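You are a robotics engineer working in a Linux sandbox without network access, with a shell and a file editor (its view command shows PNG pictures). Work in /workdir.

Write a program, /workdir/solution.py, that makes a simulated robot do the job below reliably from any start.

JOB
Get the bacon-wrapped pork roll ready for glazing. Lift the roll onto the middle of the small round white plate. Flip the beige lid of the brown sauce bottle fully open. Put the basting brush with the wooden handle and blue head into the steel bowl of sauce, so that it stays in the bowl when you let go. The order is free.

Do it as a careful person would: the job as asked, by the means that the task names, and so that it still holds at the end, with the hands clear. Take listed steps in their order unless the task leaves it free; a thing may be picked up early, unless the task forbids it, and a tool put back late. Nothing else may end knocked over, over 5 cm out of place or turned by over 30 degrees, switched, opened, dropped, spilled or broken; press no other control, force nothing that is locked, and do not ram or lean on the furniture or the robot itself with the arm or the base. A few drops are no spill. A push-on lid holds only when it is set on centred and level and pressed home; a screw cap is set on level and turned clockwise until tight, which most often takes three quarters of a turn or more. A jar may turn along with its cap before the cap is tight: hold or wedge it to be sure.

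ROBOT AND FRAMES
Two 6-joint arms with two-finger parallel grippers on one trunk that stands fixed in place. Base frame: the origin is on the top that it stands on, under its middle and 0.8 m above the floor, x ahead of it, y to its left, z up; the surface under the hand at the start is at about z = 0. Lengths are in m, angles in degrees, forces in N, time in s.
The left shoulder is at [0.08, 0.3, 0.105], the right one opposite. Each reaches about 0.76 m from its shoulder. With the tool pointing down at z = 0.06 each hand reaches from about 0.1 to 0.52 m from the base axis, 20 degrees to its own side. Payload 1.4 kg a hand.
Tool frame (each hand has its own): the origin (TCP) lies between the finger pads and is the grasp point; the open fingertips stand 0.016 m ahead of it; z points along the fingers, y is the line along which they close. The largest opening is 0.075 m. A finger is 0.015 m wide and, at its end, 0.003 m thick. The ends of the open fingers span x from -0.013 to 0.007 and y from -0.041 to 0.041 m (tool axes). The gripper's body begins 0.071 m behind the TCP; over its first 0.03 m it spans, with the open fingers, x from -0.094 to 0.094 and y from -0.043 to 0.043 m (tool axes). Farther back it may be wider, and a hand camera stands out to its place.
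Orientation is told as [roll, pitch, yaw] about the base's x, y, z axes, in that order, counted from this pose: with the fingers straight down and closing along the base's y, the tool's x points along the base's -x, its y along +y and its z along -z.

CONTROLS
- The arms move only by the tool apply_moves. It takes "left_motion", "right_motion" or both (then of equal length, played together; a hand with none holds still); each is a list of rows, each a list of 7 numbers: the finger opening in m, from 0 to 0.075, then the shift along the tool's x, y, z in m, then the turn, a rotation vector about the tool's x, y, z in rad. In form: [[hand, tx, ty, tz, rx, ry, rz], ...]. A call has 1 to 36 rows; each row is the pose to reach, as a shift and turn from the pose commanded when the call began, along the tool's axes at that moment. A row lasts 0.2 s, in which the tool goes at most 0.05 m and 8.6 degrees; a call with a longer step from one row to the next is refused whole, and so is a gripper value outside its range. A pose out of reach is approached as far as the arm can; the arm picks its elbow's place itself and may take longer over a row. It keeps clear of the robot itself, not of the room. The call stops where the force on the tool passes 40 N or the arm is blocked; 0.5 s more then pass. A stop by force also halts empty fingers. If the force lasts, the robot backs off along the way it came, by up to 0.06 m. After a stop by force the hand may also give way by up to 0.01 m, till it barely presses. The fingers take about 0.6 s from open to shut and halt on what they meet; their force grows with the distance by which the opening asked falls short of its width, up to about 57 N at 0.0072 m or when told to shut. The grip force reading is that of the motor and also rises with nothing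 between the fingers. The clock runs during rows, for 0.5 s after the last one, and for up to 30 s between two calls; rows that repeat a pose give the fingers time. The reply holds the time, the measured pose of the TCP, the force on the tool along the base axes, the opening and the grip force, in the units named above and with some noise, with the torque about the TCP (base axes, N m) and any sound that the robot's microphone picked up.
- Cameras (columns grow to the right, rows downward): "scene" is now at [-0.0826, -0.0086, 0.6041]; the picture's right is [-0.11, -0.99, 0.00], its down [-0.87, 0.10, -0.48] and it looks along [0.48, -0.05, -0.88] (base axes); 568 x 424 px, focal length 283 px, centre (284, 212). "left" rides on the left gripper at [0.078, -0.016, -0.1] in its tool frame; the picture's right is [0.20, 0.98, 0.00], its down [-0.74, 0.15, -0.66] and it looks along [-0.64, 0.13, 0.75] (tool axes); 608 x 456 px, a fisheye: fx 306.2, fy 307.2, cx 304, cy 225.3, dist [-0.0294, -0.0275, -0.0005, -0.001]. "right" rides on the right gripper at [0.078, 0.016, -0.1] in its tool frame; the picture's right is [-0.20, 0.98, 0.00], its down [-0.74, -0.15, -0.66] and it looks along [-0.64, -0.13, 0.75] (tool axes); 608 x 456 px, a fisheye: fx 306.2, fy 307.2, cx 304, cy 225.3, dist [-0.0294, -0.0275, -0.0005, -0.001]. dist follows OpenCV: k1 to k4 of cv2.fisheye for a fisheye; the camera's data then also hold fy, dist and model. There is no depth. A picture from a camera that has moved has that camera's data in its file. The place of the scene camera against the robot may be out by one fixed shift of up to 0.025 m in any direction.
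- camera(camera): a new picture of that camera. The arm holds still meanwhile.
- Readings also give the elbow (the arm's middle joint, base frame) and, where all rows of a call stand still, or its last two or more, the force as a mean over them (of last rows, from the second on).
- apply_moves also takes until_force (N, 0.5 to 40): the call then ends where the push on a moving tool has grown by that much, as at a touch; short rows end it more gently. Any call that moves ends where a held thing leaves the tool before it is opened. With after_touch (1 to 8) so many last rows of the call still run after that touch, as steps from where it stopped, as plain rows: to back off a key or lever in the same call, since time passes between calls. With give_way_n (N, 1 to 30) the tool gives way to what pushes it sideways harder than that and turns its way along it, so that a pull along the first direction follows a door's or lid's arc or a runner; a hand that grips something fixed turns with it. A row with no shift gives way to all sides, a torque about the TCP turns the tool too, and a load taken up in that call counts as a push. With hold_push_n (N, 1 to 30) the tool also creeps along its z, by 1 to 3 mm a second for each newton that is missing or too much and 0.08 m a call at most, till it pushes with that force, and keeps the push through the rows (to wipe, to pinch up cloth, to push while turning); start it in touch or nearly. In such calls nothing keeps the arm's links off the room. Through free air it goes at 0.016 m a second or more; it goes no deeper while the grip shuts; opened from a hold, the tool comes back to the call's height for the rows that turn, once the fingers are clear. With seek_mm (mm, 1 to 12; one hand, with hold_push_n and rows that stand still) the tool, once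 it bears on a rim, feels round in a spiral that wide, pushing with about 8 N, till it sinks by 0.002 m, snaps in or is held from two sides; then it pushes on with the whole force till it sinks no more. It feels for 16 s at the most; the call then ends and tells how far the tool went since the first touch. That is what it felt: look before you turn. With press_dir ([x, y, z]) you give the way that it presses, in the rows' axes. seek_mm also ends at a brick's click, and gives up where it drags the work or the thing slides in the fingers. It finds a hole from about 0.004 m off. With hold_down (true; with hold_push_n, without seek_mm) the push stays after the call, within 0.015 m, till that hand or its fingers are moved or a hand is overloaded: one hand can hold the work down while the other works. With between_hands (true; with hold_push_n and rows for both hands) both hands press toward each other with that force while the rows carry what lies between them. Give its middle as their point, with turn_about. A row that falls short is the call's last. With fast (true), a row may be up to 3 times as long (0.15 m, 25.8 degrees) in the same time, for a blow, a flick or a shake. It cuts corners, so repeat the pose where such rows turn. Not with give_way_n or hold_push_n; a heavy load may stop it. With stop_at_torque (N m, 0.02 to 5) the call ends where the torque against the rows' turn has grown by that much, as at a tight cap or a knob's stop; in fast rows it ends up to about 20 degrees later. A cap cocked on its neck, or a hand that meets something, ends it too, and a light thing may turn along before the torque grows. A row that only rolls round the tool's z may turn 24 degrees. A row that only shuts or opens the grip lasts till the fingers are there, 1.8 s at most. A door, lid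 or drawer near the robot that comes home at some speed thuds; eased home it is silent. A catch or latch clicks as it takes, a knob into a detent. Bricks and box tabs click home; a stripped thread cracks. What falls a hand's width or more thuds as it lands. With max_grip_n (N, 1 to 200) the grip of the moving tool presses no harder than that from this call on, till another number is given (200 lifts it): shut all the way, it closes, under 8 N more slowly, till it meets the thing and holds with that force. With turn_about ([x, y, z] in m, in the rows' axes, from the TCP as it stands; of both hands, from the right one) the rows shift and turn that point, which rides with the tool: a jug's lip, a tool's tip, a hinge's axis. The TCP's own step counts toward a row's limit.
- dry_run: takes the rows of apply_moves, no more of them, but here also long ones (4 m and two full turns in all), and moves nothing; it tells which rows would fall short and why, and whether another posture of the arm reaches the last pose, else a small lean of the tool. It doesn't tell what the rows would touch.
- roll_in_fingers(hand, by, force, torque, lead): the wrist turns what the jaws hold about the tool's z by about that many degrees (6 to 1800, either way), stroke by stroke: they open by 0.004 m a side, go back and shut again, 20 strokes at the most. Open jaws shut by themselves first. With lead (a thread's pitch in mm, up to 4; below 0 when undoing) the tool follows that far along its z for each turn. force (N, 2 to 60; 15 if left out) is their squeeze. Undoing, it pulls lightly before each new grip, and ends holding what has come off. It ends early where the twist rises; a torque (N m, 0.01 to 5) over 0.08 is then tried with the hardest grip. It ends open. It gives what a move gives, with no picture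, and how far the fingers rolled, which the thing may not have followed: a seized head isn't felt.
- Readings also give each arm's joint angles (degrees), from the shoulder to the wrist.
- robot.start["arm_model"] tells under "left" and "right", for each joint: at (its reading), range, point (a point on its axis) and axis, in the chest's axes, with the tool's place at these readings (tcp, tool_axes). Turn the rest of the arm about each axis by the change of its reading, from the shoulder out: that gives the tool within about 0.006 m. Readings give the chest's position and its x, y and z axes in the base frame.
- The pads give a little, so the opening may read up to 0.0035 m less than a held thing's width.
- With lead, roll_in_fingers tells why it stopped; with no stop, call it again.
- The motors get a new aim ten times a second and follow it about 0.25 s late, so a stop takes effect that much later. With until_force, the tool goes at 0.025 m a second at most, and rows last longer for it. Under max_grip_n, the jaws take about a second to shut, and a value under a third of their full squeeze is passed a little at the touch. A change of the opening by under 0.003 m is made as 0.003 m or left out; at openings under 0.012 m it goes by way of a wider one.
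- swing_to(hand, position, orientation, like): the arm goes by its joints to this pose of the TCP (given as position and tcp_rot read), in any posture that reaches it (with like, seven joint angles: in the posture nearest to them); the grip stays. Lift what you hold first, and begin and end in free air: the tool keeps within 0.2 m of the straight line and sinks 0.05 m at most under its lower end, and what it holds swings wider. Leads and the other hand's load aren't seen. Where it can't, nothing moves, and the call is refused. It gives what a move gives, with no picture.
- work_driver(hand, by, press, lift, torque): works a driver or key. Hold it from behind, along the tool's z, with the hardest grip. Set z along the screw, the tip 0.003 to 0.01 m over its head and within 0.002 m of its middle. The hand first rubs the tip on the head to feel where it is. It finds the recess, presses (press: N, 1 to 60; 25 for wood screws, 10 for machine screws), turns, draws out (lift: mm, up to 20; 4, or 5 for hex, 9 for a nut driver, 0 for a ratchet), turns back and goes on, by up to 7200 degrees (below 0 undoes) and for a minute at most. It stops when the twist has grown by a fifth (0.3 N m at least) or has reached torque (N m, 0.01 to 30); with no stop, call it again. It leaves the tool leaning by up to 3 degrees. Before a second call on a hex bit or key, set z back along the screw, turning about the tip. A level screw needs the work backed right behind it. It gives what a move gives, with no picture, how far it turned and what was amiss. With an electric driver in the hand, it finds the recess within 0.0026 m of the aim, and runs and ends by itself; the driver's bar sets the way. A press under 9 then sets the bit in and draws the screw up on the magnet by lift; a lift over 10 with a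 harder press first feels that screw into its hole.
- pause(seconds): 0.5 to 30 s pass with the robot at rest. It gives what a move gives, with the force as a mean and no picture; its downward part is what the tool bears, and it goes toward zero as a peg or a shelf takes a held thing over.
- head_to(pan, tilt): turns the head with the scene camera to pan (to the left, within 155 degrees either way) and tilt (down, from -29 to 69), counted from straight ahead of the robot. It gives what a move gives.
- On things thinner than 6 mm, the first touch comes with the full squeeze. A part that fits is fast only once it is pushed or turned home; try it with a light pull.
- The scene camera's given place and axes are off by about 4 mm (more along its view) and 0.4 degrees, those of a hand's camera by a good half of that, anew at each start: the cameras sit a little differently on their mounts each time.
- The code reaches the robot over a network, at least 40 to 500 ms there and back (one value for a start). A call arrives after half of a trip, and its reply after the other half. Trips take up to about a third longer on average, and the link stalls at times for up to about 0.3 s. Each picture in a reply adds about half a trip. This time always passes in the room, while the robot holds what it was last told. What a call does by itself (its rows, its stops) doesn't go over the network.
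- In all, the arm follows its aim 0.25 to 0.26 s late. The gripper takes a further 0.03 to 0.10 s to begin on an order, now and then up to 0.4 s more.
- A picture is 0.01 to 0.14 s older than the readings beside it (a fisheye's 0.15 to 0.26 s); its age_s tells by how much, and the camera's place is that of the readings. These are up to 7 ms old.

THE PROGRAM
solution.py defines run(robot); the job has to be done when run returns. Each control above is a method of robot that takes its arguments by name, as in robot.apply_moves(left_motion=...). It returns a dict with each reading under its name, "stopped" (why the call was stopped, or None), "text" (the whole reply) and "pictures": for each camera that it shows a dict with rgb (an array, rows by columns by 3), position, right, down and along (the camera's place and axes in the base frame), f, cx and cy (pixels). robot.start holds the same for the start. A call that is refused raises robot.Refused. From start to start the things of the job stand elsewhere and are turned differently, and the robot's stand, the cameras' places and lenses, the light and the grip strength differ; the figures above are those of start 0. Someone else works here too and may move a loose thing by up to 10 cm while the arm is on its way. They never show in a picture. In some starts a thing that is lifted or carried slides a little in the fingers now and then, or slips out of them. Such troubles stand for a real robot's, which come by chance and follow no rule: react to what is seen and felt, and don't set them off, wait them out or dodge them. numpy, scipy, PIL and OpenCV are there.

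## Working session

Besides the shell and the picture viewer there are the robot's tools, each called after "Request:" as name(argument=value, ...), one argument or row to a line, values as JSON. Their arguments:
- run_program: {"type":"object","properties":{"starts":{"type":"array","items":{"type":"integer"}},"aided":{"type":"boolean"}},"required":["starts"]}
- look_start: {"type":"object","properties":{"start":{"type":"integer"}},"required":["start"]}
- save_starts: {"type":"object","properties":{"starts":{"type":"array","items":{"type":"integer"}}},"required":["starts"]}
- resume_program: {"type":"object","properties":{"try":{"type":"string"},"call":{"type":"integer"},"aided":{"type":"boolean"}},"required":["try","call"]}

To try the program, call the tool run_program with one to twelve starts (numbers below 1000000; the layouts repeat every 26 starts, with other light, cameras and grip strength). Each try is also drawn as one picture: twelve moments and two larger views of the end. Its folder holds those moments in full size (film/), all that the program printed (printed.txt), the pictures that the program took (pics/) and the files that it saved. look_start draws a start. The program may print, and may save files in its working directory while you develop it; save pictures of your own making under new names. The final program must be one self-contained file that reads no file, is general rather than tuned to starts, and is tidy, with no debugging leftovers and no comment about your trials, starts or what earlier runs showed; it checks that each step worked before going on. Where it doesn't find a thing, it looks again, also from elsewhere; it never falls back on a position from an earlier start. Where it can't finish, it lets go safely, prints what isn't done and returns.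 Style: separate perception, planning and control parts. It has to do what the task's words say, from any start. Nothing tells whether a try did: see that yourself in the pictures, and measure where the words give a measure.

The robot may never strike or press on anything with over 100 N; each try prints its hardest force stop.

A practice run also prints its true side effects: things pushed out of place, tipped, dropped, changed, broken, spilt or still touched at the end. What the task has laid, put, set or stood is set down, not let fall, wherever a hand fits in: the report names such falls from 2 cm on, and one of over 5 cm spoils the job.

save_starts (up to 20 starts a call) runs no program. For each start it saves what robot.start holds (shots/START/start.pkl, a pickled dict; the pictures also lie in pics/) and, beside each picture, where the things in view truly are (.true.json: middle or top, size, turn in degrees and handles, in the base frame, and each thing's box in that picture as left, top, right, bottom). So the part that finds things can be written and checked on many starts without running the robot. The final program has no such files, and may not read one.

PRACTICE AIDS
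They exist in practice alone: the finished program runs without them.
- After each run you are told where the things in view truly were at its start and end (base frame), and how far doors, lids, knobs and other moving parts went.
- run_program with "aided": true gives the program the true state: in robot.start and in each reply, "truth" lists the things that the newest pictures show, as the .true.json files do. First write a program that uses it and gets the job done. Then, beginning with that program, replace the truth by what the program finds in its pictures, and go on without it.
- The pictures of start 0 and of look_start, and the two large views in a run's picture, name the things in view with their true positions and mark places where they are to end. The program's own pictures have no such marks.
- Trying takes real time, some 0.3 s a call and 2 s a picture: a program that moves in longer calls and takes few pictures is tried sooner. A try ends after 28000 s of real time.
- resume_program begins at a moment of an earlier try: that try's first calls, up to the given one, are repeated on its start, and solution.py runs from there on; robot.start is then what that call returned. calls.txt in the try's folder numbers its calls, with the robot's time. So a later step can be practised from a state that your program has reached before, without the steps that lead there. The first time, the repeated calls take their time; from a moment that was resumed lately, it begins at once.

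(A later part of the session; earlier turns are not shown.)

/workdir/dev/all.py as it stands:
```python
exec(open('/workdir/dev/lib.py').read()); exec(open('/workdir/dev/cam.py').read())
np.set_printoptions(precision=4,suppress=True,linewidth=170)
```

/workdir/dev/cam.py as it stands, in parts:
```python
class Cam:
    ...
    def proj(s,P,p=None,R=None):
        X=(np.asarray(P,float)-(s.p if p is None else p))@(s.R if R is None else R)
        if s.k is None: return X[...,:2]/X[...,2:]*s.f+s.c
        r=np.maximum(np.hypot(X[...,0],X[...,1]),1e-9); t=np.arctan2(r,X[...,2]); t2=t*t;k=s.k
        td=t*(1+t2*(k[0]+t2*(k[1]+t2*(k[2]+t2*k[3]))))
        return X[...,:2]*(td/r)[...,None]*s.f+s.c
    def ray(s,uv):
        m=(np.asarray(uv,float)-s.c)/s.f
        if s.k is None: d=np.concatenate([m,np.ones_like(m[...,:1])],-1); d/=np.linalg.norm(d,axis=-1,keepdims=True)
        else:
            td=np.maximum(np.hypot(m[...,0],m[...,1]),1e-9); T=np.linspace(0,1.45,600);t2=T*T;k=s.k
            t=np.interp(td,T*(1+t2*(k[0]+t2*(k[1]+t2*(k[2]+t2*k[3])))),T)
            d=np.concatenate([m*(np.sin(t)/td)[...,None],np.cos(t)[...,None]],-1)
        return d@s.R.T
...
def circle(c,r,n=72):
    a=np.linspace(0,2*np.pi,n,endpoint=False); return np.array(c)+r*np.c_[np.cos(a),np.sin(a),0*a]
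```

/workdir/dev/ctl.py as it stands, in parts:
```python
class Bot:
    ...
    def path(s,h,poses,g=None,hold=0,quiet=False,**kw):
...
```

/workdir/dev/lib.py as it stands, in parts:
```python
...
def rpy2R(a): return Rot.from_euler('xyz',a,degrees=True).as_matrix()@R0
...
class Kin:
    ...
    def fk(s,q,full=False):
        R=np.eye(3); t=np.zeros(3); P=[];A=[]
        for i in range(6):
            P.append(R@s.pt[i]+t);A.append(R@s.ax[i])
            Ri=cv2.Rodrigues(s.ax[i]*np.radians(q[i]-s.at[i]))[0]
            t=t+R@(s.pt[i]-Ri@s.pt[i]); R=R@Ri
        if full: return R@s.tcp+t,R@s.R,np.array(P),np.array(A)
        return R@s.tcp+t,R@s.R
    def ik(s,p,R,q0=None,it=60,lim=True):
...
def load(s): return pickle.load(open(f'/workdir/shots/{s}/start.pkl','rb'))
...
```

Request:
run_program(
  starts=[0,1,2],
  aided=true,
)

```text
start 0: the program ran to its end; ended at 126 s after 97 calls; force stops 0; side effects: none; picture: runs/004_start0/film.png
truly, at the start (base frame, m): bacon-wrapped pork roll middle [0.438, 0.284, 0.043]; side plate top [0.38, -0.02, 0.006], turned -90.0 degrees; sauce flip lid middle [0.239, 0.1, 0.191], turned to -0.0 degrees (shut 0.0, open 150.0); pastry brush middle [0.251, -0.171, 0.022], turned -92.0 degrees; steel sauce bowl middle [0.44, -0.185, 0.026], turned -90.0 degrees; clear zip bag middle [0.466, 0.287, 0.02], its own corners [[0.355, 0.435, 0.02], [0.329, 0.163, 0.02], [0.578, 0.139, 0.02], [0.604, 0.411, 0.02]], 100% lying open; pounded pork cutlet middle [0.376, -0.386, 0.007]; ham slice middle [0.487, -0.337, 0.003], its own corners [[0.437, -0.287, 0.003], [0.437, -0.387, 0.003], [0.537, -0.387, 0.003], [0.537, -0.287, 0.003]], 100% lying open; white prep tray middle [0.485, -0.39, 0.008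], turned -90.0 degrees; tongs middle [0.268, -0.386, 0.015], turned -90.0 degrees; slab of sliced bacon middle [0.354, 0.474, 0.026]; shaker flap middle [0.539, 0.442, 0.167], turned to 62.0 degrees (shut 0.0, open 130.0); black sifter cap middle [0.542, 0.448, 0.145], turned -90.0 degrees; barbecue rub shaker middle [0.542, 0.448, 0.086], turned -90.0 degrees; Swiss cheese slice middle [0.487, -0.445, 0.003], its own corners [[0.442, -0.4, 0.003], [0.442, -0.49, 0.003], [0.532, -0.49, 0.003], [0.532, -0.4, 0.003]], 100% lying open; bamboo cutting board middle [0.59, 0.287, 0.01], turned -92.0 degrees
truly, at the end (base frame, m): bacon-wrapped pork roll middle [0.438, 0.284, 0.043]; side plate top [0.38, -0.02, 0.006], turned -90.0 degrees; sauce flip lid middle [0.239, 0.1, 0.191], turned to -0.0 degrees (shut 0.0, open 150.0); pastry brush middle [0.251, -0.171, 0.022], turned -92.0 degrees; steel sauce bowl middle [0.44, -0.185, 0.026], turned -90.0 degrees; tongs middle [0.268, -0.386, 0.015], turned -90.0 degrees; shaker flap middle [0.539, 0.442, 0.167], turned to 62.0 degrees (shut 0.0, open 130.0); pounded pork cutlet middle [0.376, -0.386, 0.007]; slab of sliced bacon middle [0.354, 0.474, 0.026]; black sifter cap middle [0.542, 0.448, 0.145], turned -90.0 degrees; bacon wrapper middle [0.346, 0.498, 0.018], its own corners [[0.187, 0.54, 0.023], [0.229, 0.368, 0.0], [0.525, 0.465, 0.02], [0.382, 0.596, 0.07]], 99% lying open; clear zip bag middle [0.466, 0.287, 0.02], its own corners [[0.355, 0.435, 0.02], [0.329, 0.163, 0.02], [0.578, 0.139, 0.02], [0.604, 0.411, 0.02]], 100% lying open; barbecue sauce bottle middle [0.24, 0.1, 0.093], turned -90.0 degrees; barbecue rub shaker middle [0.542, 0.448, 0.086], turned -90.0 degrees; white prep tray middle [0.485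, -0.39, 0.008], turned -90.0 degrees; ham slice middle [0.487, -0.337, 0.003], its own corners [[0.437, -0.287, 0.003], [0.437, -0.387, 0.003], [0.537, -0.387, 0.003], [0.537, -0.287, 0.003]], 100% lying open
truly, parts that move: sauce flip lid turns from 0 (shut) to 150 (open) degrees: -0 at the start, -0 to -0 on the way, -0 at the end; shaker flap turns from 0 (shut) to 130 (open) degrees: 62 at the start, 62 to 62 on the way, 62 at the end
every row is in reach
left t 2.0 cmd [0.3    0.3601 0.2799] err mm [-1.1 -0.6 -1.2] rot [0.2 0.3 0.3] F [1.9, -1.2, 2.3] w 0.075 0.1 None
right t 3.8 cmd [ 0.3  -0.36  0.28] err mm [-0.7  0.4 -2. ] rot [ 0.2  0.4 -0. ] F [2.2, 1.5, 3.2] w 0.075 0.1 None
left t 62.2 cmd [0.3685 0.2541 0.3   ] err mm [0.8 0.6 0.7] rot [-0.1 -0.6  0.5] F [-1.5, 0.5, -3.9] w 0.075 0.1 None
left t 63.5 cmd [0.3  0.36 0.28] err mm [ 1.5 -0.5  0.3] rot [ 0.3 -0.3  0.2] F [2.1, 0.3, 3.1] w 0.075 0.1 None
right t 124.1 cmd [ 0.3653 -0.2643  0.3   ] err mm [ 1.   0.7 -0.3] rot [ 0.6 -0.2 -0.3] F [-0.9, -1.1, -2.2] w 0.075 0.0 None
right t 125.6 cmd [ 0.3  -0.36  0.28] err mm [ 0.9 -1.   0.2] rot [-0.2 -0.2 -0. ] F [1.6, 0.5, 3.0] w 0.075 0.1 None

start 1: the program ran to its end; ended at 123 s after 97 calls; force stops 0; side effects: none; picture: runs/004_start1/film.png
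truly, at the start (base frame, m): bacon-wrapped pork roll middle [0.438, 0.184, 0.043]; side plate top [0.38, -0.12, 0.006], turned -90.0 degrees; sauce flip lid middle [0.239, 0.0, 0.191], turned to -0.0 degrees (shut 0.0, open 150.0); pastry brush middle [0.251, -0.271, 0.022], turned -92.0 degrees; steel sauce bowl middle [0.44, -0.285, 0.026], turned -90.0 degrees; slab of sliced bacon middle [0.354, 0.374, 0.026]; black sifter cap middle [0.542, 0.348, 0.145], turned -90.0 degrees; barbecue rub shaker middle [0.542, 0.348, 0.086], turned -90.0 degrees; bacon wrapper middle [0.346, 0.398, 0.018], its own corners [[0.187, 0.44, 0.023], [0.229, 0.268, 0.0], [0.525, 0.365, 0.02], [0.382, 0.496, 0.07]], 99% lying open; clear zip bag middle [0.466, 0.187, 0.02], its own corners [[0.355, 0.335, 0.02], [0.329, 0.063, 0.02], [0.578, 0.039, 0.02], [0.604, 0.311, 0.02]], 100% lying open; ham slice middle [0.487, -0.437, 0.003], its own corners [[0.437, -0.387, 0.003], [0.437, -0.487, 0.003], [0.537, -0.487, 0.003], [0.537, -0.387, 0.003]], 100% lying open; side plate middle [0.38, -0.12, 0.01], turned -90.0 degrees; pounded pork cutlet middle [0.376, -0.486, 0.007]; white prep tray middle [0.485, -0.49, 0.008], turned -90.0 degrees; bamboo cutting board middle [0.59, 0.187, 0.01], turned -92.0 degrees; tongs middle [0.268, -0.486, 0.015], turned -90.0 degrees
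truly, at the end (base frame, m): bacon-wrapped pork roll middle [0.438, 0.184, 0.043]; side plate top [0.38, -0.12, 0.006], turned -90.0 degrees; sauce flip lid middle [0.239, 0.0, 0.191], turned to -0.0 degrees (shut 0.0, open 150.0); pastry brush middle [0.251, -0.271, 0.022], turned -92.0 degrees; steel sauce bowl middle [0.44, -0.285, 0.026], turned -90.0 degrees; slab of sliced bacon middle [0.354, 0.374, 0.026]; bacon wrapper middle [0.346, 0.398, 0.018], its own corners [[0.187, 0.44, 0.023], [0.229, 0.268, 0.0], [0.525, 0.365, 0.02], [0.382, 0.496, 0.07]], 99% lying open; shaker flap middle [0.539, 0.342, 0.167], turned to 62.0 degrees (shut 0.0, open 130.0); black sifter cap middle [0.542, 0.348, 0.145], turned -90.0 degrees; tongs middle [0.268, -0.486, 0.015], turned -90.0 degrees; pounded pork cutlet middle [0.376, -0.486, 0.007]; barbecue rub shaker middle [0.542, 0.348, 0.086], turned -90.0 degrees; ham slice middle [0.487, -0.437, 0.003], its own corners [[0.437, -0.387, 0.003], [0.437, -0.487, 0.003], [0.537, -0.487, 0.003], [0.537, -0.387, 0.003]], 100% lying open; white prep tray middle [0.485, -0.49, 0.008], turned -90.0 degrees; clear zip bag middle [0.466, 0.187, 0.02], its own corners [[0.355, 0.335, 0.02], [0.329, 0.063, 0.02], [0.578, 0.039, 0.02], [0.604, 0.311, 0.02]], 100% lying open; side plate middle [0.38, -0.12, 0.01], turned -90.0 degrees
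truly, parts that move: sauce flip lid turns from 0 (shut) to 150 (open) degrees: -0 at the start, -0 to -0 on the way, -0 at the end; shaker flap turns from 0 (shut) to 130 (open) degrees: 62 at the start, 62 to 62 on the way, 62 at the end
every row is in reach
left t 2.1 cmd [0.3  0.36 0.28] err mm [-1.8  2.7 -0.3] rot [0.1 0.4 0.3] F [1.9, -0.5, 2.5] w 0.075 0.1 None
right t 4.0 cmd [ 0.3  -0.36  0.28] err mm [-1.3  1.2 -1.1] rot [ 0.   0.5 -0.3] F [-0.9, 0.4, -0.5] w 0.075 0.0 None
left t 61.9 cmd [0.3685 0.2541 0.3   ] err mm [ 1.1 -0.3  0.6] rot [-0.3 -0.4  0.2] F [-2.8, -0.4, -4.2] w 0.075 0.1 None
left t 63.2 cmd [0.3  0.36 0.28] err mm [-0.9  1.4  1. ] rot [ 0.2 -0.4  0.2] F [3.0, -0.9, 3.3] w 0.075 0.0 None
right t 120.8 cmd [ 0.3098 -0.1192  0.3   ] err mm [-2.3 -1.1 -2.5] rot [-0.6  0.3  0.2] F [0.6, 1.2, -0.9] w 0.075 0.1 None
right t 123.1 cmd [ 0.3  -0.36  0.28] err mm [ 0.5 -0.   0.9] rot [-0.  -0.2  0. ] F [-1.2, 0.0, -3.3] w 0.075 0.0 None

start 2: the program ran to its end; ended at 125 s after 97 calls; force stops 0; side effects: none; picture: runs/004_start2/film.png
truly, at the start (base frame, m): bacon-wrapped pork roll middle [0.438, 0.234, 0.043]; side plate top [0.38, -0.07, 0.006], turned -90.0 degrees; sauce flip lid middle [0.239, 0.05, 0.191], turned to -0.0 degrees (shut 0.0, open 150.0); pastry brush middle [0.251, -0.221, 0.022], turned -92.0 degrees; steel sauce bowl middle [0.44, -0.235, 0.026], turned -90.0 degrees; clear zip bag middle [0.466, 0.237, 0.02], its own corners [[0.355, 0.385, 0.02], [0.329, 0.113, 0.02], [0.578, 0.089, 0.02], [0.604, 0.361, 0.02]], 100% lying open; slab of sliced bacon middle [0.354, 0.424, 0.026]; black sifter cap middle [0.542, 0.398, 0.145], turned -90.0 degrees; ham slice middle [0.487, -0.387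, 0.003], its own corners [[0.437, -0.337, 0.003], [0.437, -0.437, 0.003], [0.537, -0.437, 0.003], [0.537, -0.337, 0.003]], 100% lying open; barbecue rub shaker middle [0.542, 0.398, 0.086], turned -90.0 degrees; pounded pork cutlet middle [0.376, -0.436, 0.007]; bacon wrapper middle [0.346, 0.448, 0.018], its own corners [[0.187, 0.49, 0.023], [0.229, 0.318, 0.0], [0.525, 0.415, 0.02], [0.382, 0.546, 0.07]], 99% lying open; white prep tray middle [0.485, -0.44, 0.008], turned -90.0 degrees; tongs middle [0.268, -0.436, 0.015], turned -90.0 degrees; bamboo cutting board middle [0.59, 0.237, 0.01], turned -92.0 degrees; Swiss cheese slice middle [0.487, -0.495, 0.003], its own corners [[0.442, -0.45, 0.003], [0.442, -0.54, 0.003], [0.532, -0.54, 0.003], [0.532, -0.45, 0.003]], 100% lying open
truly, at the end (base frame, m): bacon-wrapped pork roll middle [0.438, 0.234, 0.043]; side plate top [0.38, -0.07, 0.006], turned -90.0 degrees; sauce flip lid middle [0.239, 0.05, 0.191], turned to -0.0 degrees (shut 0.0, open 150.0); pastry brush middle [0.251, -0.221, 0.022], turned -92.0 degrees; steel sauce bowl middle [0.44, -0.235, 0.026], turned -90.0 degrees; slab of sliced bacon middle [0.354, 0.424, 0.026]; shaker flap middle [0.539, 0.392, 0.167], turned to 62.0 degrees (shut 0.0, open 130.0); tongs middle [0.268, -0.436, 0.015], turned -90.0 degrees; bacon wrapper middle [0.346, 0.448, 0.018], its own corners [[0.187, 0.49, 0.023], [0.229, 0.318, 0.0], [0.525, 0.415, 0.02], [0.382, 0.546, 0.07]], 99% lying open; black sifter cap middle [0.542, 0.398, 0.145], turned -90.0 degrees; pounded pork cutlet middle [0.376, -0.436, 0.007]; barbecue rub shaker middle [0.542, 0.398, 0.086], turned -90.0 degrees; ham slice middle [0.487, -0.387, 0.003], its own corners [[0.437, -0.337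, 0.003], [0.437, -0.437, 0.003], [0.537, -0.437, 0.003], [0.537, -0.337, 0.003]], 100% lying open; clear zip bag middle [0.466, 0.237, 0.02], its own corners [[0.355, 0.385, 0.02], [0.329, 0.113, 0.02], [0.578, 0.089, 0.02], [0.604, 0.361, 0.02]], 100% lying open; white prep tray middle [0.485, -0.44, 0.008], turned -90.0 degrees; Swiss cheese slice middle [0.487, -0.495, 0.003], its own corners [[0.442, -0.45, 0.003], [0.442, -0.54, 0.003], [0.532, -0.54, 0.003], [0.532, -0.45, 0.003]], 100% lying open
truly, parts that move: sauce flip lid turns from 0 (shut) to 150 (open) degrees: -0 at the start, -0 to -0 on the way, -0 at the end; shaker flap turns from 0 (shut) to 130 (open) degrees: 62 at the start, 62 to 62 on the way, 62 at the end
every row is in reach
left t 1.8 cmd [0.3  0.36 0.28] err mm [1.4 0.5 0.1] rot [-0.1  0.3  0.3] F [-1.1, -0.3, -1.4] w 0.075 0.1 None
right t 3.6 cmd [ 0.3  -0.36  0.28] err mm [-0.2  0.  -0.8] rot [ 0.1  0.4 -0.2] F [1.6, 0.5, 0.8] w 0.075 0.1 None
left t 61.5 cmd [0.3685 0.2541 0.3   ] err mm [0.9 1.1 1. ] rot [-0.1 -0.5  0.5] F [0.9, -1.2, 0.8] w 0.075 0.1 None
left t 62.9 cmd [0.3  0.36 0.28] err mm [1.6 0.2 1.1] rot [ 0.  -0.1  0.7] F [1.4, -1.1, 0.7] w 0.075 0.1 None
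right t 122.3 cmd [ 0.3098 -0.1192  0.3   ] err mm [ 0.2 -2.4 -0.8] rot [-0.6  0.2  0.3] F [0.9, 1.7, 0.9] w 0.075 0.0 None
right t 124.5 cmd [ 0.3  -0.36  0.28] err mm [ 0.4 -1.   0.9] rot [-0.1 -0.3 -0.2] F [1.6, 0.0, 0.4] w 0.075 0.0 None
```

```bash
cd /workdir; ls dev runs runs/004_start0 | tr '\n' ' '
```

```text
dev: all.py cam.py ctl.py e1.py e2.py lib.py mont.py  runs: 003_start0 004_start0 004_start1 004_start2  runs/004_start0: calls.txt film film.png left00.pkl left01.pkl left02.pkl left03.pkl left04.pkl left05.pkl left06.pkl left07.pkl left08.pkl left09.pkl left10.pkl left11.pkl left12.pkl left13.pkl left14.pkl left15.pkl left16.pkl left17.pkl left18.pkl left19.pkl left20.pkl left21.pkl pics printed.txt right00.pkl right01.pkl right02.pkl right03.pkl right04.pkl right05.pkl right06.pkl right07.pkl right08.pkl right09.pkl right10.pkl right11.pkl right12.pkl right13.pkl right14.pkl right15.pkl right16.pkl right17.pkl right18.pkl right19.pkl right20.pkl right21.pkl s0.pkl solution.py 
```

```bash
cd /workdir; cat > dev/ba.py <<'E'
exec(open('/workdir/dev/all.py').read())
import sys,os
from scipy.optimize import least_squares
def matches(run):
    fn=f'/workdir/runs/{run}/match.pk'
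    if os.path.exists(fn): return pickle.load(open(fn,'rb'))
    names=[f'{h}{i:02d}' for h in ('left','right') for i in range(22)]
    sift=cv2.SIFT_create(1500,contrastThreshold=0.015); F=[];C=[];Q=[];T=[]
    for n in names:
        r=pickle.load(open(f'/workdir/runs/{run}/{n}.pkl','rb')); h=n[:-2]; c=Cam(r['pictures'][h])
        g=cv2.cvtColor(c.rgb,cv2.COLOR_RGB2GRAY); m=np.zeros_like(g); cv2.circle(m,(304,225),290,255,-1)
        m[330:]=0
        cv2.fillPoly(m,[np.array([[90,300],[215,160],[240,160],[235,340],[90,340]]),np.array([[370,340],[370,160],[400,160],[520,300],[520,340]])],0)
        k,d=sift.detectAndCompute(g,m); uv=np.array([x.pt for x in k])-0.25
        F.append((c.ray(uv)@c.R,d,uv)); C.append((c.p,c.R)); Q.append(np.array(r[h+'_joint angles'])[[0,1,3,4,5,6]]); T.append((np.array(r[h+'_position']),rpy2R(r[h+'_tcp_rot'])))
    M=[];bf=cv2.BFMatcher()
    for i in range(44):
        for j in range(i+1,44):
            mm=[(a.queryIdx,a.trainIdx) for a,b in bf.knnMatch(F[i][1],F[j][1],2) if a.distance<.72*b.distance]
            if len(mm)<20: continue
            mm=np.array(mm); a=F[i][0][mm[:,0]]; b=F[j][0][mm[:,1]]
            E,inl=cv2.findEssentialMat(a[:,:2]/a[:,2:],b[:,:2]/b[:,2:],np.eye(3),cv2.RANSAC,.999,.004)
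            if inl is None or inl.sum()<18: continue
            inl=np.nonzero(inl.ravel())[0][:: max(1,int(inl.sum())//60)]; M.append((i,j,a[inl],b[inl]))
    out=(names,C,Q,T,M); pickle.dump(out,open(fn,'wb')); return out
def epi(P,Rr,I,J,A,B):
    a=np.einsum('nij,nj->ni',Rr[I],A); b=np.einsum('nij,nj->ni',Rr[J],B); t=P[J]-P[I]
    n1=np.cross(t,a); n2=np.cross(t,b)
    return 306*(n1*b).sum(1)/np.sqrt((n1**2).sum(1)+(n2**2).sum(1)+1e-12)
def pack(M):
    return (np.concatenate([[m[0]]*len(m[2]) for m in M]),np.concatenate([[m[1]]*len(m[2]) for m in M]),np.vstack([m[2] for m in M]),np.vstack([m[3] for m in M]))
if __name__=='__main__':
  for s in range(3):
    names,C,Q,T,M=matches(f'004_start{s}'); st=load(s); K=[Kin(st,'left'),Kin(st,'right')]
    D=pack(M); print(s,len(M),len(D[0]))
    mount=[(T[i][1].T@(C[i][0]-T[i][0]),T[i][1].T@C[i][1]) for i in range(44)]
    print('mount',mount[0][0],mount[5][0],mount[30][0], 'fk-read mm',np.array([K[i//22].fk(Q[i])[0]-T[i][0] for i in range(44)]).std(0)*1000)
    Q=[K[i//22].ik(*T[i],Q[i],lim=False)[0] for i in range(44)]
    def poses(x,grav):
        P=[];Rr=[]
        for i in range(44):
            y=x.reshape(2,-1)[i//22]; k=K[i//22]; q=Q[i]+y[:6]
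            if grav:
                p,R,PP,A=k.fk(Q[i],True); com=[(PP[1]+PP[2])/2,(PP[2]+PP[3])/2,p-R[:,2]*.13]; ms=[1.,1,1]
                tau=np.array([sum(np.cross(c-PP[j],[0,0,-9.8*m])@A[j] for n,(c,m) in enumerate(zip(com,ms)) if n>=min(j-1,2)) for j in range(6)])
                q=q+tau*y[12:18]
            p,R=k.fk(q); P.append(p+R@(mount[i][0]+y[6:9]/1000)); Rr.append(R@mount[i][1]@cv2.Rodrigues(np.radians(y[9:12]))[0])
        return np.array(P),np.array(Rr)
    print('raw',np.median(abs(epi(*poses(np.zeros(36),0),*D))))
    for grav in (0,1):
        sig=np.tile(np.r_[[5]*6,[2]*3,[.3]*3,[1]*6],2)
        f=lambda x:np.r_[epi(*poses(x,grav),*D),x/sig*2]
        o=least_squares(f,np.zeros(36),loss='soft_l1',f_scale=1,max_nfev=25)
        print('grav',grav,'med',np.median(abs(o.fun[:-36])));print(o.x.reshape(2,-1).round(2))
E
time python3 dev/ba.py
```

```text
0 363 14988
mount [ 0.0795 -0.0168 -0.1019] [ 0.0776 -0.0178 -0.1009] [ 0.0779  0.016  -0.1013] fk-read mm [0.1938 0.2116 0.2659]
raw 3.0739255583451723
grav 0 med 0.38217046500506524
[[ 0.05  0.58  0.75  2.29 -0.11  1.53  3.52 -2.58 -4.31 -0.4   0.07  0.21  0.   -0.    0.    0.    0.    0.  ]
 [ 0.96  1.66 -0.39  3.42  1.85 -6.29  2.97  2.68 -2.1   0.06  0.06 -0.03  0.    0.    0.    0.    0.    0.  ]]
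grav 1 med 0.3617554841209175
[[ 0.03  0.05  0.28  2.69 -0.11  1.53  2.27 -2.56 -3.95 -0.23  0.08  0.24 -0.    0.05  0.1   0.11  0.37 -0.19]
 [ 0.94  0.94  0.35  3.24  1.8  -6.31  1.31  2.39 -2.05  0.14  0.04 -0.03 -0.    0.05 -0.04  0.15 -0.13  0.61]]
1 407 17096
mount [ 0.0771 -0.016  -0.1001] [ 0.0785 -0.0151 -0.1012] [ 0.078   0.0162 -0.1008] fk-read mm [0.2204 0.237  0.2804]
raw 1.6761392809736064
grav 0 med 0.3870945691929668
[[ 0.65  0.73 -0.29  0.96 -0.99  0.86 -0.84  3.56 -2.27 -0.41 -0.03 -0.06 -0.    0.    0.   -0.    0.    0.  ]
 [-1.05  0.86 -0.07  3.2   0.25  4.09  1.42 -0.73 -5.35 -0.11 -0.02  0.03  0.    0.    0.    0.    0.    0.  ]]
grav 1 med 0.37083061583430316
[[ 0.75  1.36 -3.78  2.57 -0.96  0.85 -1.7   4.09 -2.06 -0.2  -0.06 -0.07  0.   -0.02  0.39 -0.27  0.36  0.39]
 [-1.21  1.04 -0.22  3.47  0.24  4.04  0.84 -0.83 -7.63 -0.29  0.02  0.08 -0.   -0.02 -0.04 -0.26 -0.67  0.34]]
2 469 21213
mount [ 0.0786 -0.0172 -0.1014] [ 0.0772 -0.017  -0.1002] [ 0.0779  0.0163 -0.1011] fk-read mm [0.1866 0.2037 0.2385]
raw 2.1031783527336243
grav 0 med 0.36558866435766185
[[ 1.34  1.27 -0.44 -1.24  0.91  1.19  1.5  -0.33 -6.53  0.06  0.07  0.16  0.    0.   -0.    0.    0.   -0.  ]
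 [-0.86  1.53  0.26  0.27  0.98 -5.15  2.63  1.5  -5.46 -0.1   0.06 -0.08  0.    0.    0.    0.    0.    0.  ]]
grav 1 med 0.34163567347415097
[[ 1.53  2.08 -4.83  0.97  0.97  1.11 -0.35  1.01 -6.83  0.29  0.04  0.02 -0.   -0.02  0.46 -0.34  0.29  0.77]
 [-1.1   1.52 -0.44  0.8   0.97 -5.19  1.48  1.21 -7.45 -0.16  0.07 -0.06  0.   -0.    0.06 -0.26 -0.41  0.19]]
real	2m15.945s
user	2m39.408s
sys	0m1.634s
```

```bash
cd /workdir; python3 - <<'E'
exec(open('/workdir/dev/ba.py').read().split("if __name__")[0])
for s in range(3):
    names,C,Q,T,M=matches(f'004_start{s}')
    for o in (0,22):
        A=np.vstack([np.c_[T[i][1],np.eye(3)] for i in range(o,o+22)]); b=np.concatenate([C[i][0]-T[i][0] for i in range(o,o+22)])
        x=np.linalg.lstsq(A,b,rcond=None)[0]; 
        ms=Rot.from_matrix([T[i][1].T@C[i][1] for i in range(o,o+22)]); m=ms.mean()
        print(s,o,(x*1000).round(1),'res',((A@x-b)*1000).std().round(2),'rot',np.degrees(m.as_rotvec()).round(2),np.degrees((m.inv()*ms).as_rotvec()).std(0).round(2))
        print(np.array([T[i][1].T@(C[i][0]-T[i][0])*1000 for i in range(o,o+22,4)]).round(1).tolist())
ims=[]
for s in range(12):
    st=load(s); out=[]
    for h in ('left','right'):
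        p=st['pictures'][h]; c=Cam(p); R=rpy2R(st[h+'_tcp_rot']); t=np.array(st[h+'_position'])
        out+=[(R.T@(c.p-t)*1000).round(1),np.degrees(Rot.from_matrix(R.T@c.R).as_rotvec()).round(1),p['f'],p['cx'],p['cy']]
    print(s,*out, st['pictures']['scene']['f'],st['pictures']['scene']['position'])
    im=c.rgb[:,:,::-1].copy(); im=cv2.resize(im[155:235,190:420],None,fx=2.5,fy=2.5,interpolation=cv2.INTER_CUBIC)
    for y in (-.0375,.0375):
        u=(c.proj(t+R@[0,y,.016])-[190,155]+.5)*2.5; cv2.circle(im,tuple(u.astype(int)),2,(0,255,0),-1)
    ims.append(im)
cv2.imwrite('view/a.png',np.vstack([np.hstack(ims[i:i+3]) for i in range(0,12,3)]))
E
```

```text
0 0 [  78.1  -16.2 -100.6   -1.3   -0.7    0.3] res 0.15 rot [-34.38 -27.94  74.68] [0.04 0.03 0.02]
[[79.5, -16.8, -101.9], [79.1, -16.7, -101.5], [77.5, -17.4, -101.2], [79.3, -17.1, -101.6], [79.0, -17.3, -101.1], [77.0, -17.3, -101.1]]
0 22 [  78.1   16.2 -101.     0.1    0.2    0.1] res 0.17 rot [-29.52 -36.22  96.81] [0.03 0.03 0.02]
[[77.7, 16.2, -101.2], [77.8, 16.0, -101.0], [77.9, 16.0, -101.3], [77.6, 16.1, -101.0], [78.1, 16.7, -101.0], [78.3, 16.3, -100.8]]
1 0 [  78.2  -16.2 -100.6    1.     0.6    0.3] res 0.18 rot [-34.33 -27.96  74.72] [0.03 0.04 0.04]
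[[77.1, -16.0, -100.1], [77.0, -16.0, -100.2], [78.3, -15.3, -100.6], [77.1, -15.8, -100.2], [77.4, -15.9, -100.9], [78.7, -14.8, -100.6]]
1 22 [  78.2   16.1 -100.5   -0.     0.1    0.5] res 0.16 rot [-29.5  -36.23  96.86] [0.03 0.04 0.03]
[[78.1, 16.0, -100.7], [77.7, 16.1, -100.8], [78.0, 16.2, -100.8], [77.6, 16.2, -101.0], [78.1, 16.2, -101.3], [78.1, 16.6, -101.0]]
2 0 [  78.1  -16.2 -100.8   -0.4   -1.2    0.2] res 0.16 rot [-34.4  -27.96  74.69] [0.03 0.04 0.03]
[[78.6, -17.2, -101.4], [78.3, -17.4, -100.9], [77.1, -16.5, -100.8], [78.7, -17.3, -101.0], [78.0, -17.7, -100.7], [76.7, -16.8, -100.5]]
2 22 [  78.2   16.2 -100.8    0.1    0.1    0.3] res 0.14 rot [-29.51 -36.26  96.78] [0.03 0.04 0.02]
[[78.2, 16.0, -100.8], [77.9, 16.1, -100.9], [77.9, 16.3, -101.1], [78.0, 16.3, -101.1], [78.1, 16.5, -100.9], [78.0, 16.3, -101.0]]
0 [  79.9  -17.  -101.1] [-34.4 -28.   74.7] 306.2 304.0 225.3 [  78.1   16.6 -101.1] [-29.5 -36.2  96.8] 306.2 304.0 225.3 283.0 [-0.0826 -0.0086  0.6041]
1 [  76.9  -15.6 -100.9] [-34.4 -27.9  74.8] 306.2 304.0 225.3 [  78.6   16.2 -101. ] [-29.5 -36.2  96.8] 306.2 304.0 225.3 217.8 [-0.0668 -0.029   0.6262]
2 [  78.6  -17.3 -100.6] [-34.4 -28.   74.6] 306.2 304.0 225.3 [  78.3   16.5 -101.1] [-29.5 -36.3  96.8] 306.2 304.0 225.3 277.1 [-0.0653  0.0078  0.6225]
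3 [  77.7  -15.3 -101. ] [-34.3 -27.9  74.7] 306.2 304.0 225.3 [  78.2   16.2 -101.1] [-29.5 -36.1  96.9] 306.2 304.0 225.3 283.6 [-0.0666  0.0153  0.622 ]
4 [  77.3  -16.8 -100.6] [-34.3 -28.1  74.6] 306.2 304.0 225.3 [  78.1   16.3 -100.9] [-29.5 -36.4  96.8] 306.2 304.0 225.3 277.0 [-0.0823 -0.0066  0.6042]
5 [  77.4  -15.7 -100.9] [-34.3 -28.   74.6] 306.2 304.0 225.3 [  78.3   16.3 -101. ] [-29.4 -36.3  96.8] 306.2 304.0 225.3 238.4 [-0.0639 -0.0004  0.6241]
6 [  77.8  -17.5 -100.9] [-34.3 -28.   74.8] 306.2 304.0 225.3 [  78.    16.  -100.8] [-29.5 -36.3  96.8] 306.2 304.0 225.3 244.4 [-0.0686 -0.0155  0.6195]
7 [  78.7  -15.4 -100.9] [-34.4 -27.9  74.6] 306.2 304.0 225.3 [  78.3   16.2 -100.7] [-29.5 -36.2  96.8] 306.2 304.0 225.3 212.3 [-0.0786 -0.0015  0.6074]
8 [  77.5  -17.2 -100.9] [-34.3 -28.   74.7] 306.2 304.0 225.3 [  78.1   16.4 -101.2] [-29.4 -36.3  96.9] 306.2 304.0 225.3 290.1 [-0.0769 -0.0111  0.6097]
9 [  78.2  -14.7 -100.9] [-34.3 -28.   74.8] 306.2 304.0 225.3 [  78.6   16.2 -101.2] [-29.5 -36.4  96.9] 306.2 304.0 225.3 232.6 [-0.0797 -0.0001  0.6063]
10 [  77.2  -16.7 -100.9] [-34.3 -27.9  74.6] 306.2 304.0 225.3 [  78.1   16.2 -100.8] [-29.5 -36.2  96.8] 306.2 304.0 225.3 229.9 [-0.0614 -0.0143  0.6291]
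11 [  77.5  -15.4 -100.7] [-34.4 -27.9  74.7] 306.2 304.0 225.3 [  78.3   16.4 -100.8] [-29.5 -36.3  96.8] 306.2 304.0 225.3 270.9 [-0.0755 -0.0032  0.6104]
```

View /workdir/view/a.png

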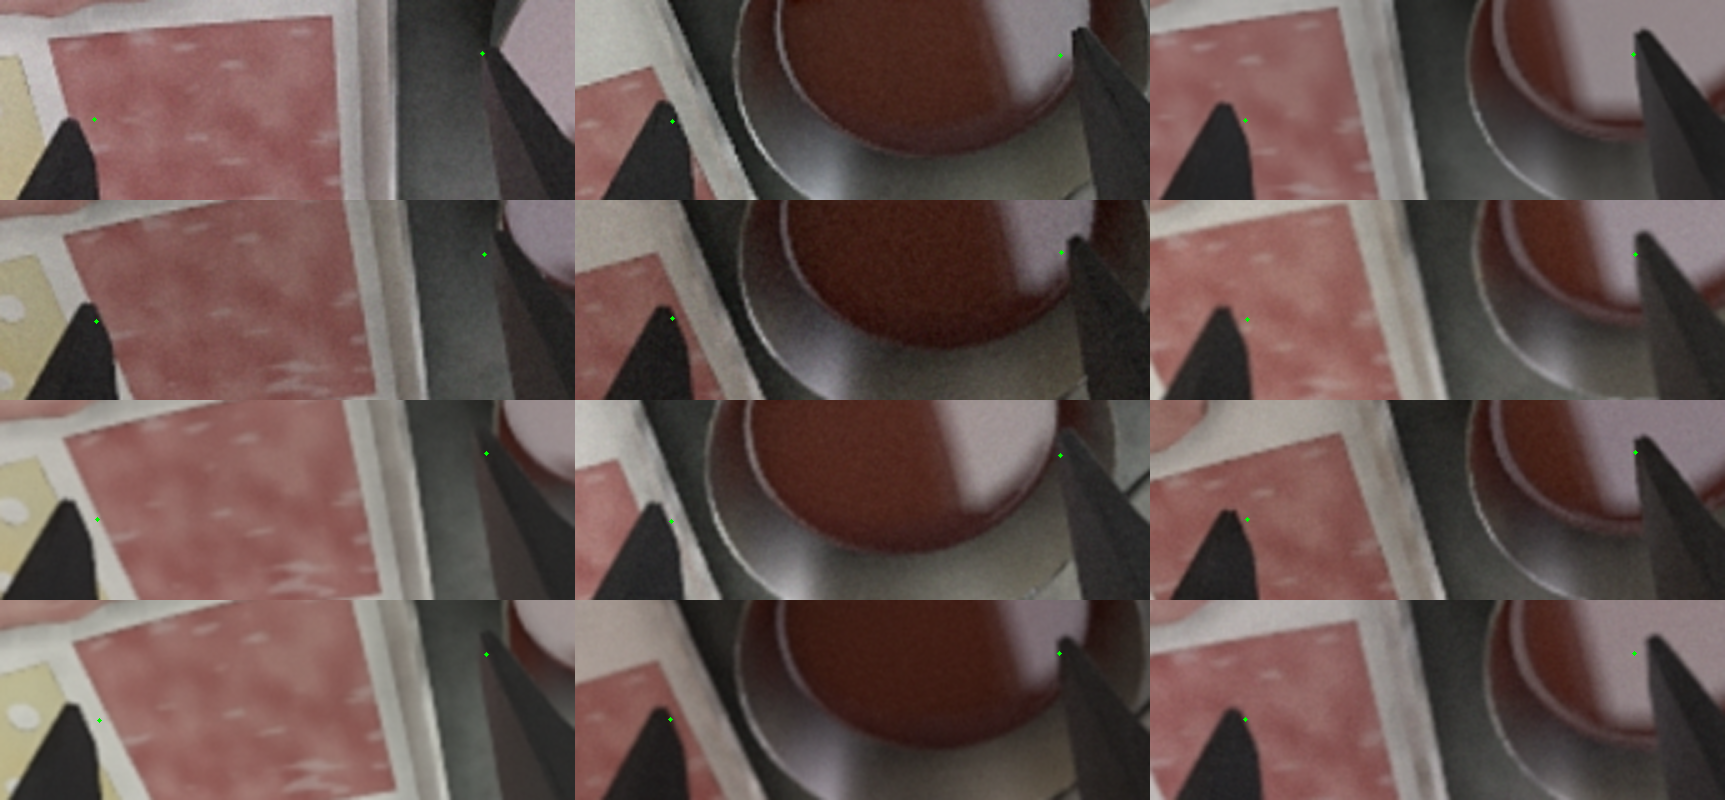

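```bash
cd /workdir; cat > dev/ba2.py <<'E'
exec(open('/workdir/dev/ba.py').read().split("if __name__")[0])
from scipy.ndimage import map_coordinates
def vfk(K,Q):
    n=len(Q); R=np.tile(np.eye(3),(n,1,1)); t=np.zeros((n,3)); P=[];A=[]
    for i in range(6):
        P.append(R@K.pt[i]+t);A.append(R@K.ax[i])
        Ri=Rot.from_rotvec(np.radians(Q[:,i:i+1]-K.at[i])*K.ax[i]).as_matrix()
        t=t+np.einsum('nij,nj->ni',R,K.pt[i]-Ri@K.pt[i]); R=R@Ri
    return R@K.tcp+t,R@K.R,np.stack(P,1),np.stack(A,1)
def gtau(K,Q):
    p,R,P,A=vfk(K,Q); com=[(P[:,1]+P[:,2])/2,(P[:,2]+P[:,3])/2,P[:,3],P[:,5]+R[:,:,2]*.02]; ms=[1.4,1.0,.5,.9]; first=[1,2,3,5]
    return np.stack([sum((np.cross(c-P[:,j],[0,0,-9.8*m])*A[:,j]).sum(1) for c,m,f in zip(com,ms,first) if f>=j) for j in range(6)],1)
class Data:
    def __init__(s,i):
        s.names,s.C,Q,s.T,M=matches(f'004_start{i}'); st=load(i); s.K=[Kin(st,'left'),Kin(st,'right')]; s.Q=np.array(Q); s.M=M; s.D=pack(M)
        s.cp=np.array([c[0] for c in s.C]); s.cR=np.array([c[1] for c in s.C]); s.dy=[0,-.1,-.05][i]
        s.tau=np.vstack([gtau(s.K[h],s.Q[h*22:h*22+22]) for h in (0,1)])
        s.cams=[Cam(pickle.load(open(f'/workdir/runs/004_start{i}/{n}.pkl','rb'))['pictures'][n[:-2]]) for n in s.names]
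        s.mp=[];s.mR=[]
        for h in (0,1):
            sl=slice(h*22,h*22+22); p,R,_,_=vfk(s.K[h],s.Q[sl]); s.mp.append(np.einsum('nji,nj->ni',R,s.cp[sl]-p)); s.mR.append(R.transpose(0,2,1)@s.cR[sl])
    def poses(s,x):
        P=[];Rr=[]
        for h,y in enumerate(x.reshape(2,-1)):
            sl=slice(h*22,h*22+22); p,R,_,_=vfk(s.K[h],s.Q[sl]+y[:6]+s.tau[sl]*y[12:18])
            P.append(p+np.einsum('nij,nj->ni',R,s.mp[h]+y[6:9]/1000)); Rr.append(R@s.mR[h]@cv2.Rodrigues(np.radians(y[9:12]))[0])
        return np.vstack(P),np.vstack(Rr)
    def edges(s,P,Rr,rng=6):
        I=[];A=[]
        for i,c in enumerate(s.cams):
            X=circle([.38,-.02+s.dy,.02],.1,48); u=c.proj(X,P[i],Rr[i]); tg=np.roll(u,-1,0)-np.roll(u,1,0); n=np.c_[tg[:,1],-tg[:,0]]; n/=np.linalg.norm(n,axis=1,keepdims=True)
            n*=np.sign(((u-u.mean(0))*n).sum()); g=c.rgb.min(2).astype(float); k=np.arange(-rng,rng+.1,.5)
            U=u[:,None]+n[:,None]*k[:,None]; v=map_coordinates(g,[U[...,1],U[...,0]],order=1,cval=0); d=v[:,:-2]-v[:,2:]
            j=d.argmax(1); ok=(d.max(1)>30)&(np.hypot(*(u-[304,225]).T)<285)&(u[:,1]>8)&(u[:,1]<160)&(v[:,0]>150)&(j>1)&(j<len(k)-5)
            for m in np.nonzero(ok)[0]:
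                w=np.clip(d[m,j[m]-2:j[m]+3],0,None); o=(k[j[m]-1:j[m]+4]*w).sum()/w.sum(); I.append(i); A.append(c.ray(u[m]+n[m]*o)@c.R)
        return np.array(I),np.array(A)
    def eres(s,P,Rr,I,A,r=.1,z=.02):
        d=np.einsum('nij,nj->ni',Rr[I],A); L=(z-P[I,2])/d[:,2]; X=P[I]+d*L[:,None]; e=X[:,:2]-[.38,-.02+s.dy]; rr=np.hypot(*e.T)
        tg=np.c_[-e[:,1],e[:,0],0*rr]/rr[:,None]; n=np.cross(tg,d); n/=np.linalg.norm(n,axis=1,keepdims=True)
        return (rr-r)*abs((n[:,:2]*e).sum(1)/rr)/L*306
if __name__=='__main__':
  for i in range(3):
    S=Data(i)
    sig=np.tile(np.r_[[5]*6,[2.5]*3,[.3]*3,[.3]*6],2)
    o=least_squares(lambda x:np.r_[epi(*S.poses(x),*S.D),x/sig*2],np.zeros(36),loss='cauchy',f_scale=1,max_nfev=30); x=o.x
    I,A=S.edges(*S.poses(x),10); print('plate res before',len(I),np.median(abs(S.eres(*S.poses(x),I,A))))
    for it in range(2):
        f=lambda x:np.r_[epi(*S.poses(x[:36]),*S.D),3*S.eres(*S.poses(x[:36]),I,A,.1+x[36]/1000,.02+x[37]/1000),x[:36]/sig*2,x[36:]]
        o=least_squares(f,np.r_[x[:36],0,0],loss='cauchy',f_scale=1,max_nfev=30); x=o.x; I,A=S.edges(*S.poses(x[:36]))
    print(x[:36].reshape(2,-1).round(2),x[36:],'epi',np.median(abs(epi(*S.poses(x[:36]),*S.D))),'plate',np.median(abs(S.eres(*S.poses(x[:36]),I,A,.1+x[36]/1000,.02+x[37]/1000))))
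    # free joint deviations per picture
    Q0=S.Q.copy(); dq=np.zeros((44,6))
    for it in range(8):
        def res(dq):
            S.Q=Q0+dq; PR=S.poses(x[:36]); return PR
        P,Rr=res(dq); r=epi(P,Rr,*S.D); w=1/(1+r**2/.5); J=np.zeros((len(r),44,6),np.float32); re=S.eres(P,Rr,I,A,.1+x[36]/1000,.02+x[37]/1000); we=4/(1+re**2); Je=np.zeros((len(re),44,6))
        for j in range(6):
            P2,R2=res(dq+np.eye(6)[j]*.01); PP=np.vstack([P,P2]);RR=np.vstack([Rr,R2]); a,b,c,d=S.D
            J[np.arange(len(r)),a,j]=(epi(PP,RR,a+44,b,c,d)-r)/.01; J[np.arange(len(r)),b,j]=(epi(PP,RR,a,b+44,c,d)-r)/.01
            Je[np.arange(len(re)),I,j]=(S.eres(P2,R2,I,A,.1+x[36]/1000,.02+x[37]/1000)-re)/.01
        J=J.reshape(len(r),-1); Je=Je.reshape(len(re),-1)
        dq-=np.linalg.solve((J.T*w)@J+(Je.T*we)@Je+np.eye(264)*4,J.T@(w*r)+Je.T@(we*re)+4*dq.ravel()).reshape(44,6)
    print('free: epi',np.median(abs(r)),'plate',np.median(abs(re)),'dq std',dq[:22].std(0).round(2),dq[22:].std(0).round(2))
    P0,R0_=res(dq*0); print('cam dev mm',((P-P0)*1000).std(0).round(2),'deg',np.degrees(Rot.from_matrix(Rr@R0_.transpose(0,2,1)).as_rotvec()).std(0).round(2))
    pickle.dump((x,dq,P,Rr),open(f'/workdir/runs/004_start{i}/fit.pk','wb'))
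E
time python3 dev/ba2.py
```

```text
plate res before 632 5.016319821332724
[[-0.35  0.25  0.37  2.57 -0.08  1.35  1.17 -2.54 -1.47 -0.2   0.16  0.07 -0.    0.04  0.07  0.31  1.02 -0.  ]
 [ 0.81  1.03  0.06  3.14  1.83 -6.39  2.7   2.35  3.19  0.09  0.04  0.03 -0.    0.03 -0.01  0.58  0.84 -0.  ]] [-2.6118  3.2829] epi 0.3535620640029665 plate 2.7582661125962558
free: epi 0.23376821503564837 plate 0.49342469730620686 dq std [0.27 0.18 0.39 0.27 0.34 0.36] [0.37 0.22 0.54 0.41 0.25 0.45]
cam dev mm [1.13 2.87 1.81] deg [0.12 0.13 0.22]
plate res before 978 4.489493855634414
[[-0.63  0.05 -0.65  1.1  -0.87  0.86 -1.11  2.1   2.87 -0.34  0.04  0.01  0.    0.02  0.13  0.09  1.11 -0.  ]
 [-1.31  3.11 -3.46  3.53  0.35  3.72  1.28 -1.5  -4.15  0.16  0.05  0.11  0.   -0.09  0.23  0.2  -0.02  0.  ]] [ 0.7557 -2.3314] epi 0.42825348474821956 plate 0.5224524876081695
free: epi 0.2339024102059836 plate 0.14121234521278725 dq std [0.24 0.19 0.29 0.17 0.24 0.15] [0.41 0.58 0.79 0.38 0.24 0.4 ]
cam dev mm [1.38 1.76 1.61] deg [0.09 0.11 0.4 ]
plate res before 1015 4.005810472040573
[[ 0.37 -0.82  2.12 -2.09  1.1   1.06  1.08 -0.36 -3.59  0.06  0.13  0.04  0.    0.08 -0.07  0.26  0.72 -0.  ]
 [-0.02  2.69 -2.    0.74  1.02 -5.28  2.12  1.49 -2.53  0.06  0.02 -0.04 -0.   -0.04  0.14  0.17  0.45 -0.  ]] [ 0.4041 -6.938 ] epi 0.34763823573181235 plate 0.4340145224230009
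free: epi 0.21077195518621342 plate 0.15370910861225703 dq std [0.24 0.12 0.25 0.27 0.2  0.21] [0.22 0.34 0.5  0.26 0.12 0.24]
cam dev mm [1.2  1.21 1.33] deg [0.06 0.1  0.12]
real	0m29.336s
user	0m54.156s
sys	0m0.420s
```

```bash
cd /workdir; cat > dev/ba3.py <<'E'
exec(open('/workdir/dev/ba2.py').read().split("if __name__")[0].replace("exec(open('/workdir/dev/ba.py').read().split(\"","exec(open('/workdir/dev/ba.py').read().split('if __name__')[0])#"))
E
python3 - <<'E'
src=open('/workdir/dev/ba2.py').read(); exec(src[:src.rindex("if __name__")])
def feats(S,kind):
    dirn=np.sign(np.vstack([np.diff(S.Q[:22],axis=0,prepend=S.Q[:1]),np.diff(S.Q[22:],axis=0,prepend=S.Q[22:23])]))
    return {'none':S.tau*0,'lin':S.tau,'sign':np.tanh(S.tau/.05),'dir':dirn,'dirj1':np.c_[dirn[:,:1],S.tau[:,1:3],np.tanh(S.tau[:,3:]/.05)]}[kind]
for i in range(3):
    S=Data(i); tau=S.tau.copy()
    for kind in ('none','lin','sign','dir','dirj1'):
        S.tau=tau; S.tau=feats(S,kind)
        sig=np.tile(np.r_[[1.5]*3,[4]*3,[2.5]*3,[.3]*3,[.3]*6],2)
        o=least_squares(lambda x:np.r_[epi(*S.poses(x),*S.D),x/sig*4],np.zeros(36),loss='cauchy',f_scale=1,max_nfev=30); x=o.x.reshape(2,-1)
        print(i,kind,np.median(abs(o.fun[:-36])).round(3),x[0,12:].round(2),x[1,12:].round(2),x[0,:9].round(1),x[1,:9].round(1))
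E
```

```text
0 none 0.373 [-0. -0. -0. -0. -0.  0.] [0. 0. 0. 0. 0. 0.] [ 0.1  0.7  0.7  2.3 -0.1  1.3  1.8 -3.1 -5.4] [ 0.9  1.7 -0.4  3.4  1.8 -6.3  3.4  2.5 -1. ]
0 lin 0.344 [ 0.    0.04  0.08  0.25  0.76 -0.  ] [ 0.    0.04 -0.04  0.44  0.62 -0.  ] [ 0.2  0.1  0.3  2.7 -0.1  1.3  0.5 -3.2 -2.8] [ 0.8  0.7  0.5  3.1  1.8 -6.3  2.7  2.4  1.9]
0 sign 0.374 [-0.    0.01  0.01  0.    0.04  0.  ] [-0.    0.   -0.01  1.11  0.01 -0.  ] [ 0.1  0.7  0.6  2.4 -0.1  1.7  2.2 -2.2 -4.1] [ 0.9  1.7 -0.4  2.3  1.8 -5.5  3.8  0.7 -0.6]
0 dir 0.348 [-0.09 -0.01 -0.   -0.   -0.05 -0.01] [-0.05 -0.02 -0.   -0.02 -0.04 -0.06] [ 0.1  1.   0.4  2.4 -0.1  1.3  0.4 -2.5 -6.1] [ 0.8  1.9 -0.9  3.6  1.9 -6.3  2.6  2.2 -0.2]
0 dirj1 0.337 [-0.08  0.02  0.14  0.    0.13  0.  ] [-0.04  0.02 -0.01 -0.01  0.02 -0.  ] [ 0.3  0.7 -0.8  3.2 -0.1  1.6 -0.  -1.9 -2.9] [ 0.7  1.3 -0.   3.4  1.8 -6.3  2.6  2.3 -0.6]
1 none 0.376 [-0.  0.  0.  0. -0. -0.] [0. 0. 0. 0. 0. 0.] [ 0.7  0.5  0.1  0.7 -1.   0.9 -0.9  1.9 -1.6] [-1.1  0.7  0.2  3.   0.2  4.   1.4 -1.5 -5.4]
1 lin 0.354 [-0.    0.03  0.15  0.    0.88  0.  ] [-0.    0.   -0.12 -0.14  0.08  0.  ] [ 0.7  0.2 -1.2  1.6 -0.9  0.9 -2.1  2.2  0.7] [-1.1  0.5  1.2  2.8  0.2  4.1  1.6 -1.5 -6.3]
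1 sign 0.373 [ 0.    0.01  0.    0.    0.07 -0.  ] [-0.    0.   -0.   -0.06  0.09 -0.  ] [ 0.7  0.6  0.1  0.7 -1.   0.9 -0.1  2.1  0.7] [-1.1  0.8 -0.   3.4  0.2  3.5  1.6 -0.6 -3.1]
1 dir 0.334 [-0.1  -0.    0.01  0.01 -0.02 -0.02] [-0.02  0.01  0.03  0.   -0.08 -0.04] [ 0.8  0.8 -0.1  0.6 -1.  -0.1 -2.6  0.2 -2.8] [-1.2  1.  -0.4  3.5  0.3  3.9  1.2 -1.7 -3.5]
1 dirj1 0.33 [-0.1   0.01  0.12  0.    0.14 -0.  ] [-0.02  0.01 -0.09  0.    0.08 -0.  ] [ 0.9  0.7 -1.2  1.4 -0.9 -0.2 -2.6  0.4  1.3] [-1.3  0.5  0.9  3.   0.2  4.1  1.5 -1.7 -4. ]
2 none 0.347 [-0.  0.  0. -0. -0.  0.] [0. 0. 0. 0. 0. 0.] [ 1.3  1.   0.2 -1.7  1.   1.   2.5 -0.4 -5.5] [-0.7  1.6  0.3  0.3  1.  -5.3  2.1  1.5 -5.8]
2 lin 0.317 [ 0.    0.05  0.08  0.25  0.86 -0.  ] [ 0.    0.02  0.04 -0.01  1.34 -0.  ] [ 1.2  0.2 -0.3 -1.1  1.   1.1  0.9  0.3 -2.8] [-0.7  1.1 -0.1  0.9  1.  -5.2  1.9  1.4 -2.9]
2 sign 0.343 [ 0.    0.    0.01 -0.    0.04 -0.  ] [ 0.    0.    0.01 -0.05  0.1  -0.  ] [ 1.3  1.   0.2 -1.7  1.   1.1  2.9 -0.2 -4.1] [-0.8  1.5  0.2  0.6  1.  -5.2  2.5  1.6 -4. ]
2 dir 0.3 [-0.08 -0.02 -0.01 -0.02 -0.06 -0.02] [-0.1  -0.02 -0.02 -0.01 -0.09 -0.06] [ 1.2  1.3 -0.1 -1.7  1.1  1.   1.   0.2 -6.3] [-0.8  1.6 -0.2  0.7  1.  -5.2  0.7  1.2 -4.1]
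2 dirj1 0.302 [-0.06  0.02  0.13 -0.    0.12 -0.  ] [-0.08  0.01  0.05  0.    0.11 -0.  ] [ 1.2  0.9 -1.2 -0.7  1.   1.1  0.7  0.7 -2.9] [-0.8  1.4 -0.4  0.9  1.  -5.2  1.2  1.3 -3. ]
```

```bash
cd /workdir; python3 - <<'E'
exec(open('/workdir/dev/all.py').read())
rows=[]
for h in ('left','right'):
    I=np.array([cv2.cvtColor(pickle.load(open(f'runs/004_start0/{h}{i:02d}.pkl','rb'))['pictures'][h]['rgb'],cv2.COLOR_RGB2GRAY) for i in range(22)]).astype(np.float32)
    a=np.percentile(I[:8],80,axis=0); m=I.mean(0)
    rows.append(np.hstack([cv2.resize(np.clip(x[150:370,95:515]*k,0,255).astype(np.uint8),None,fx=2,fy=2,interpolation=cv2.INTER_CUBIC) for x,k in ((a,1.3),(m,2))]))
cv2.imwrite('view/a.png',np.vstack(rows))
E
```

```text
(no output)
```

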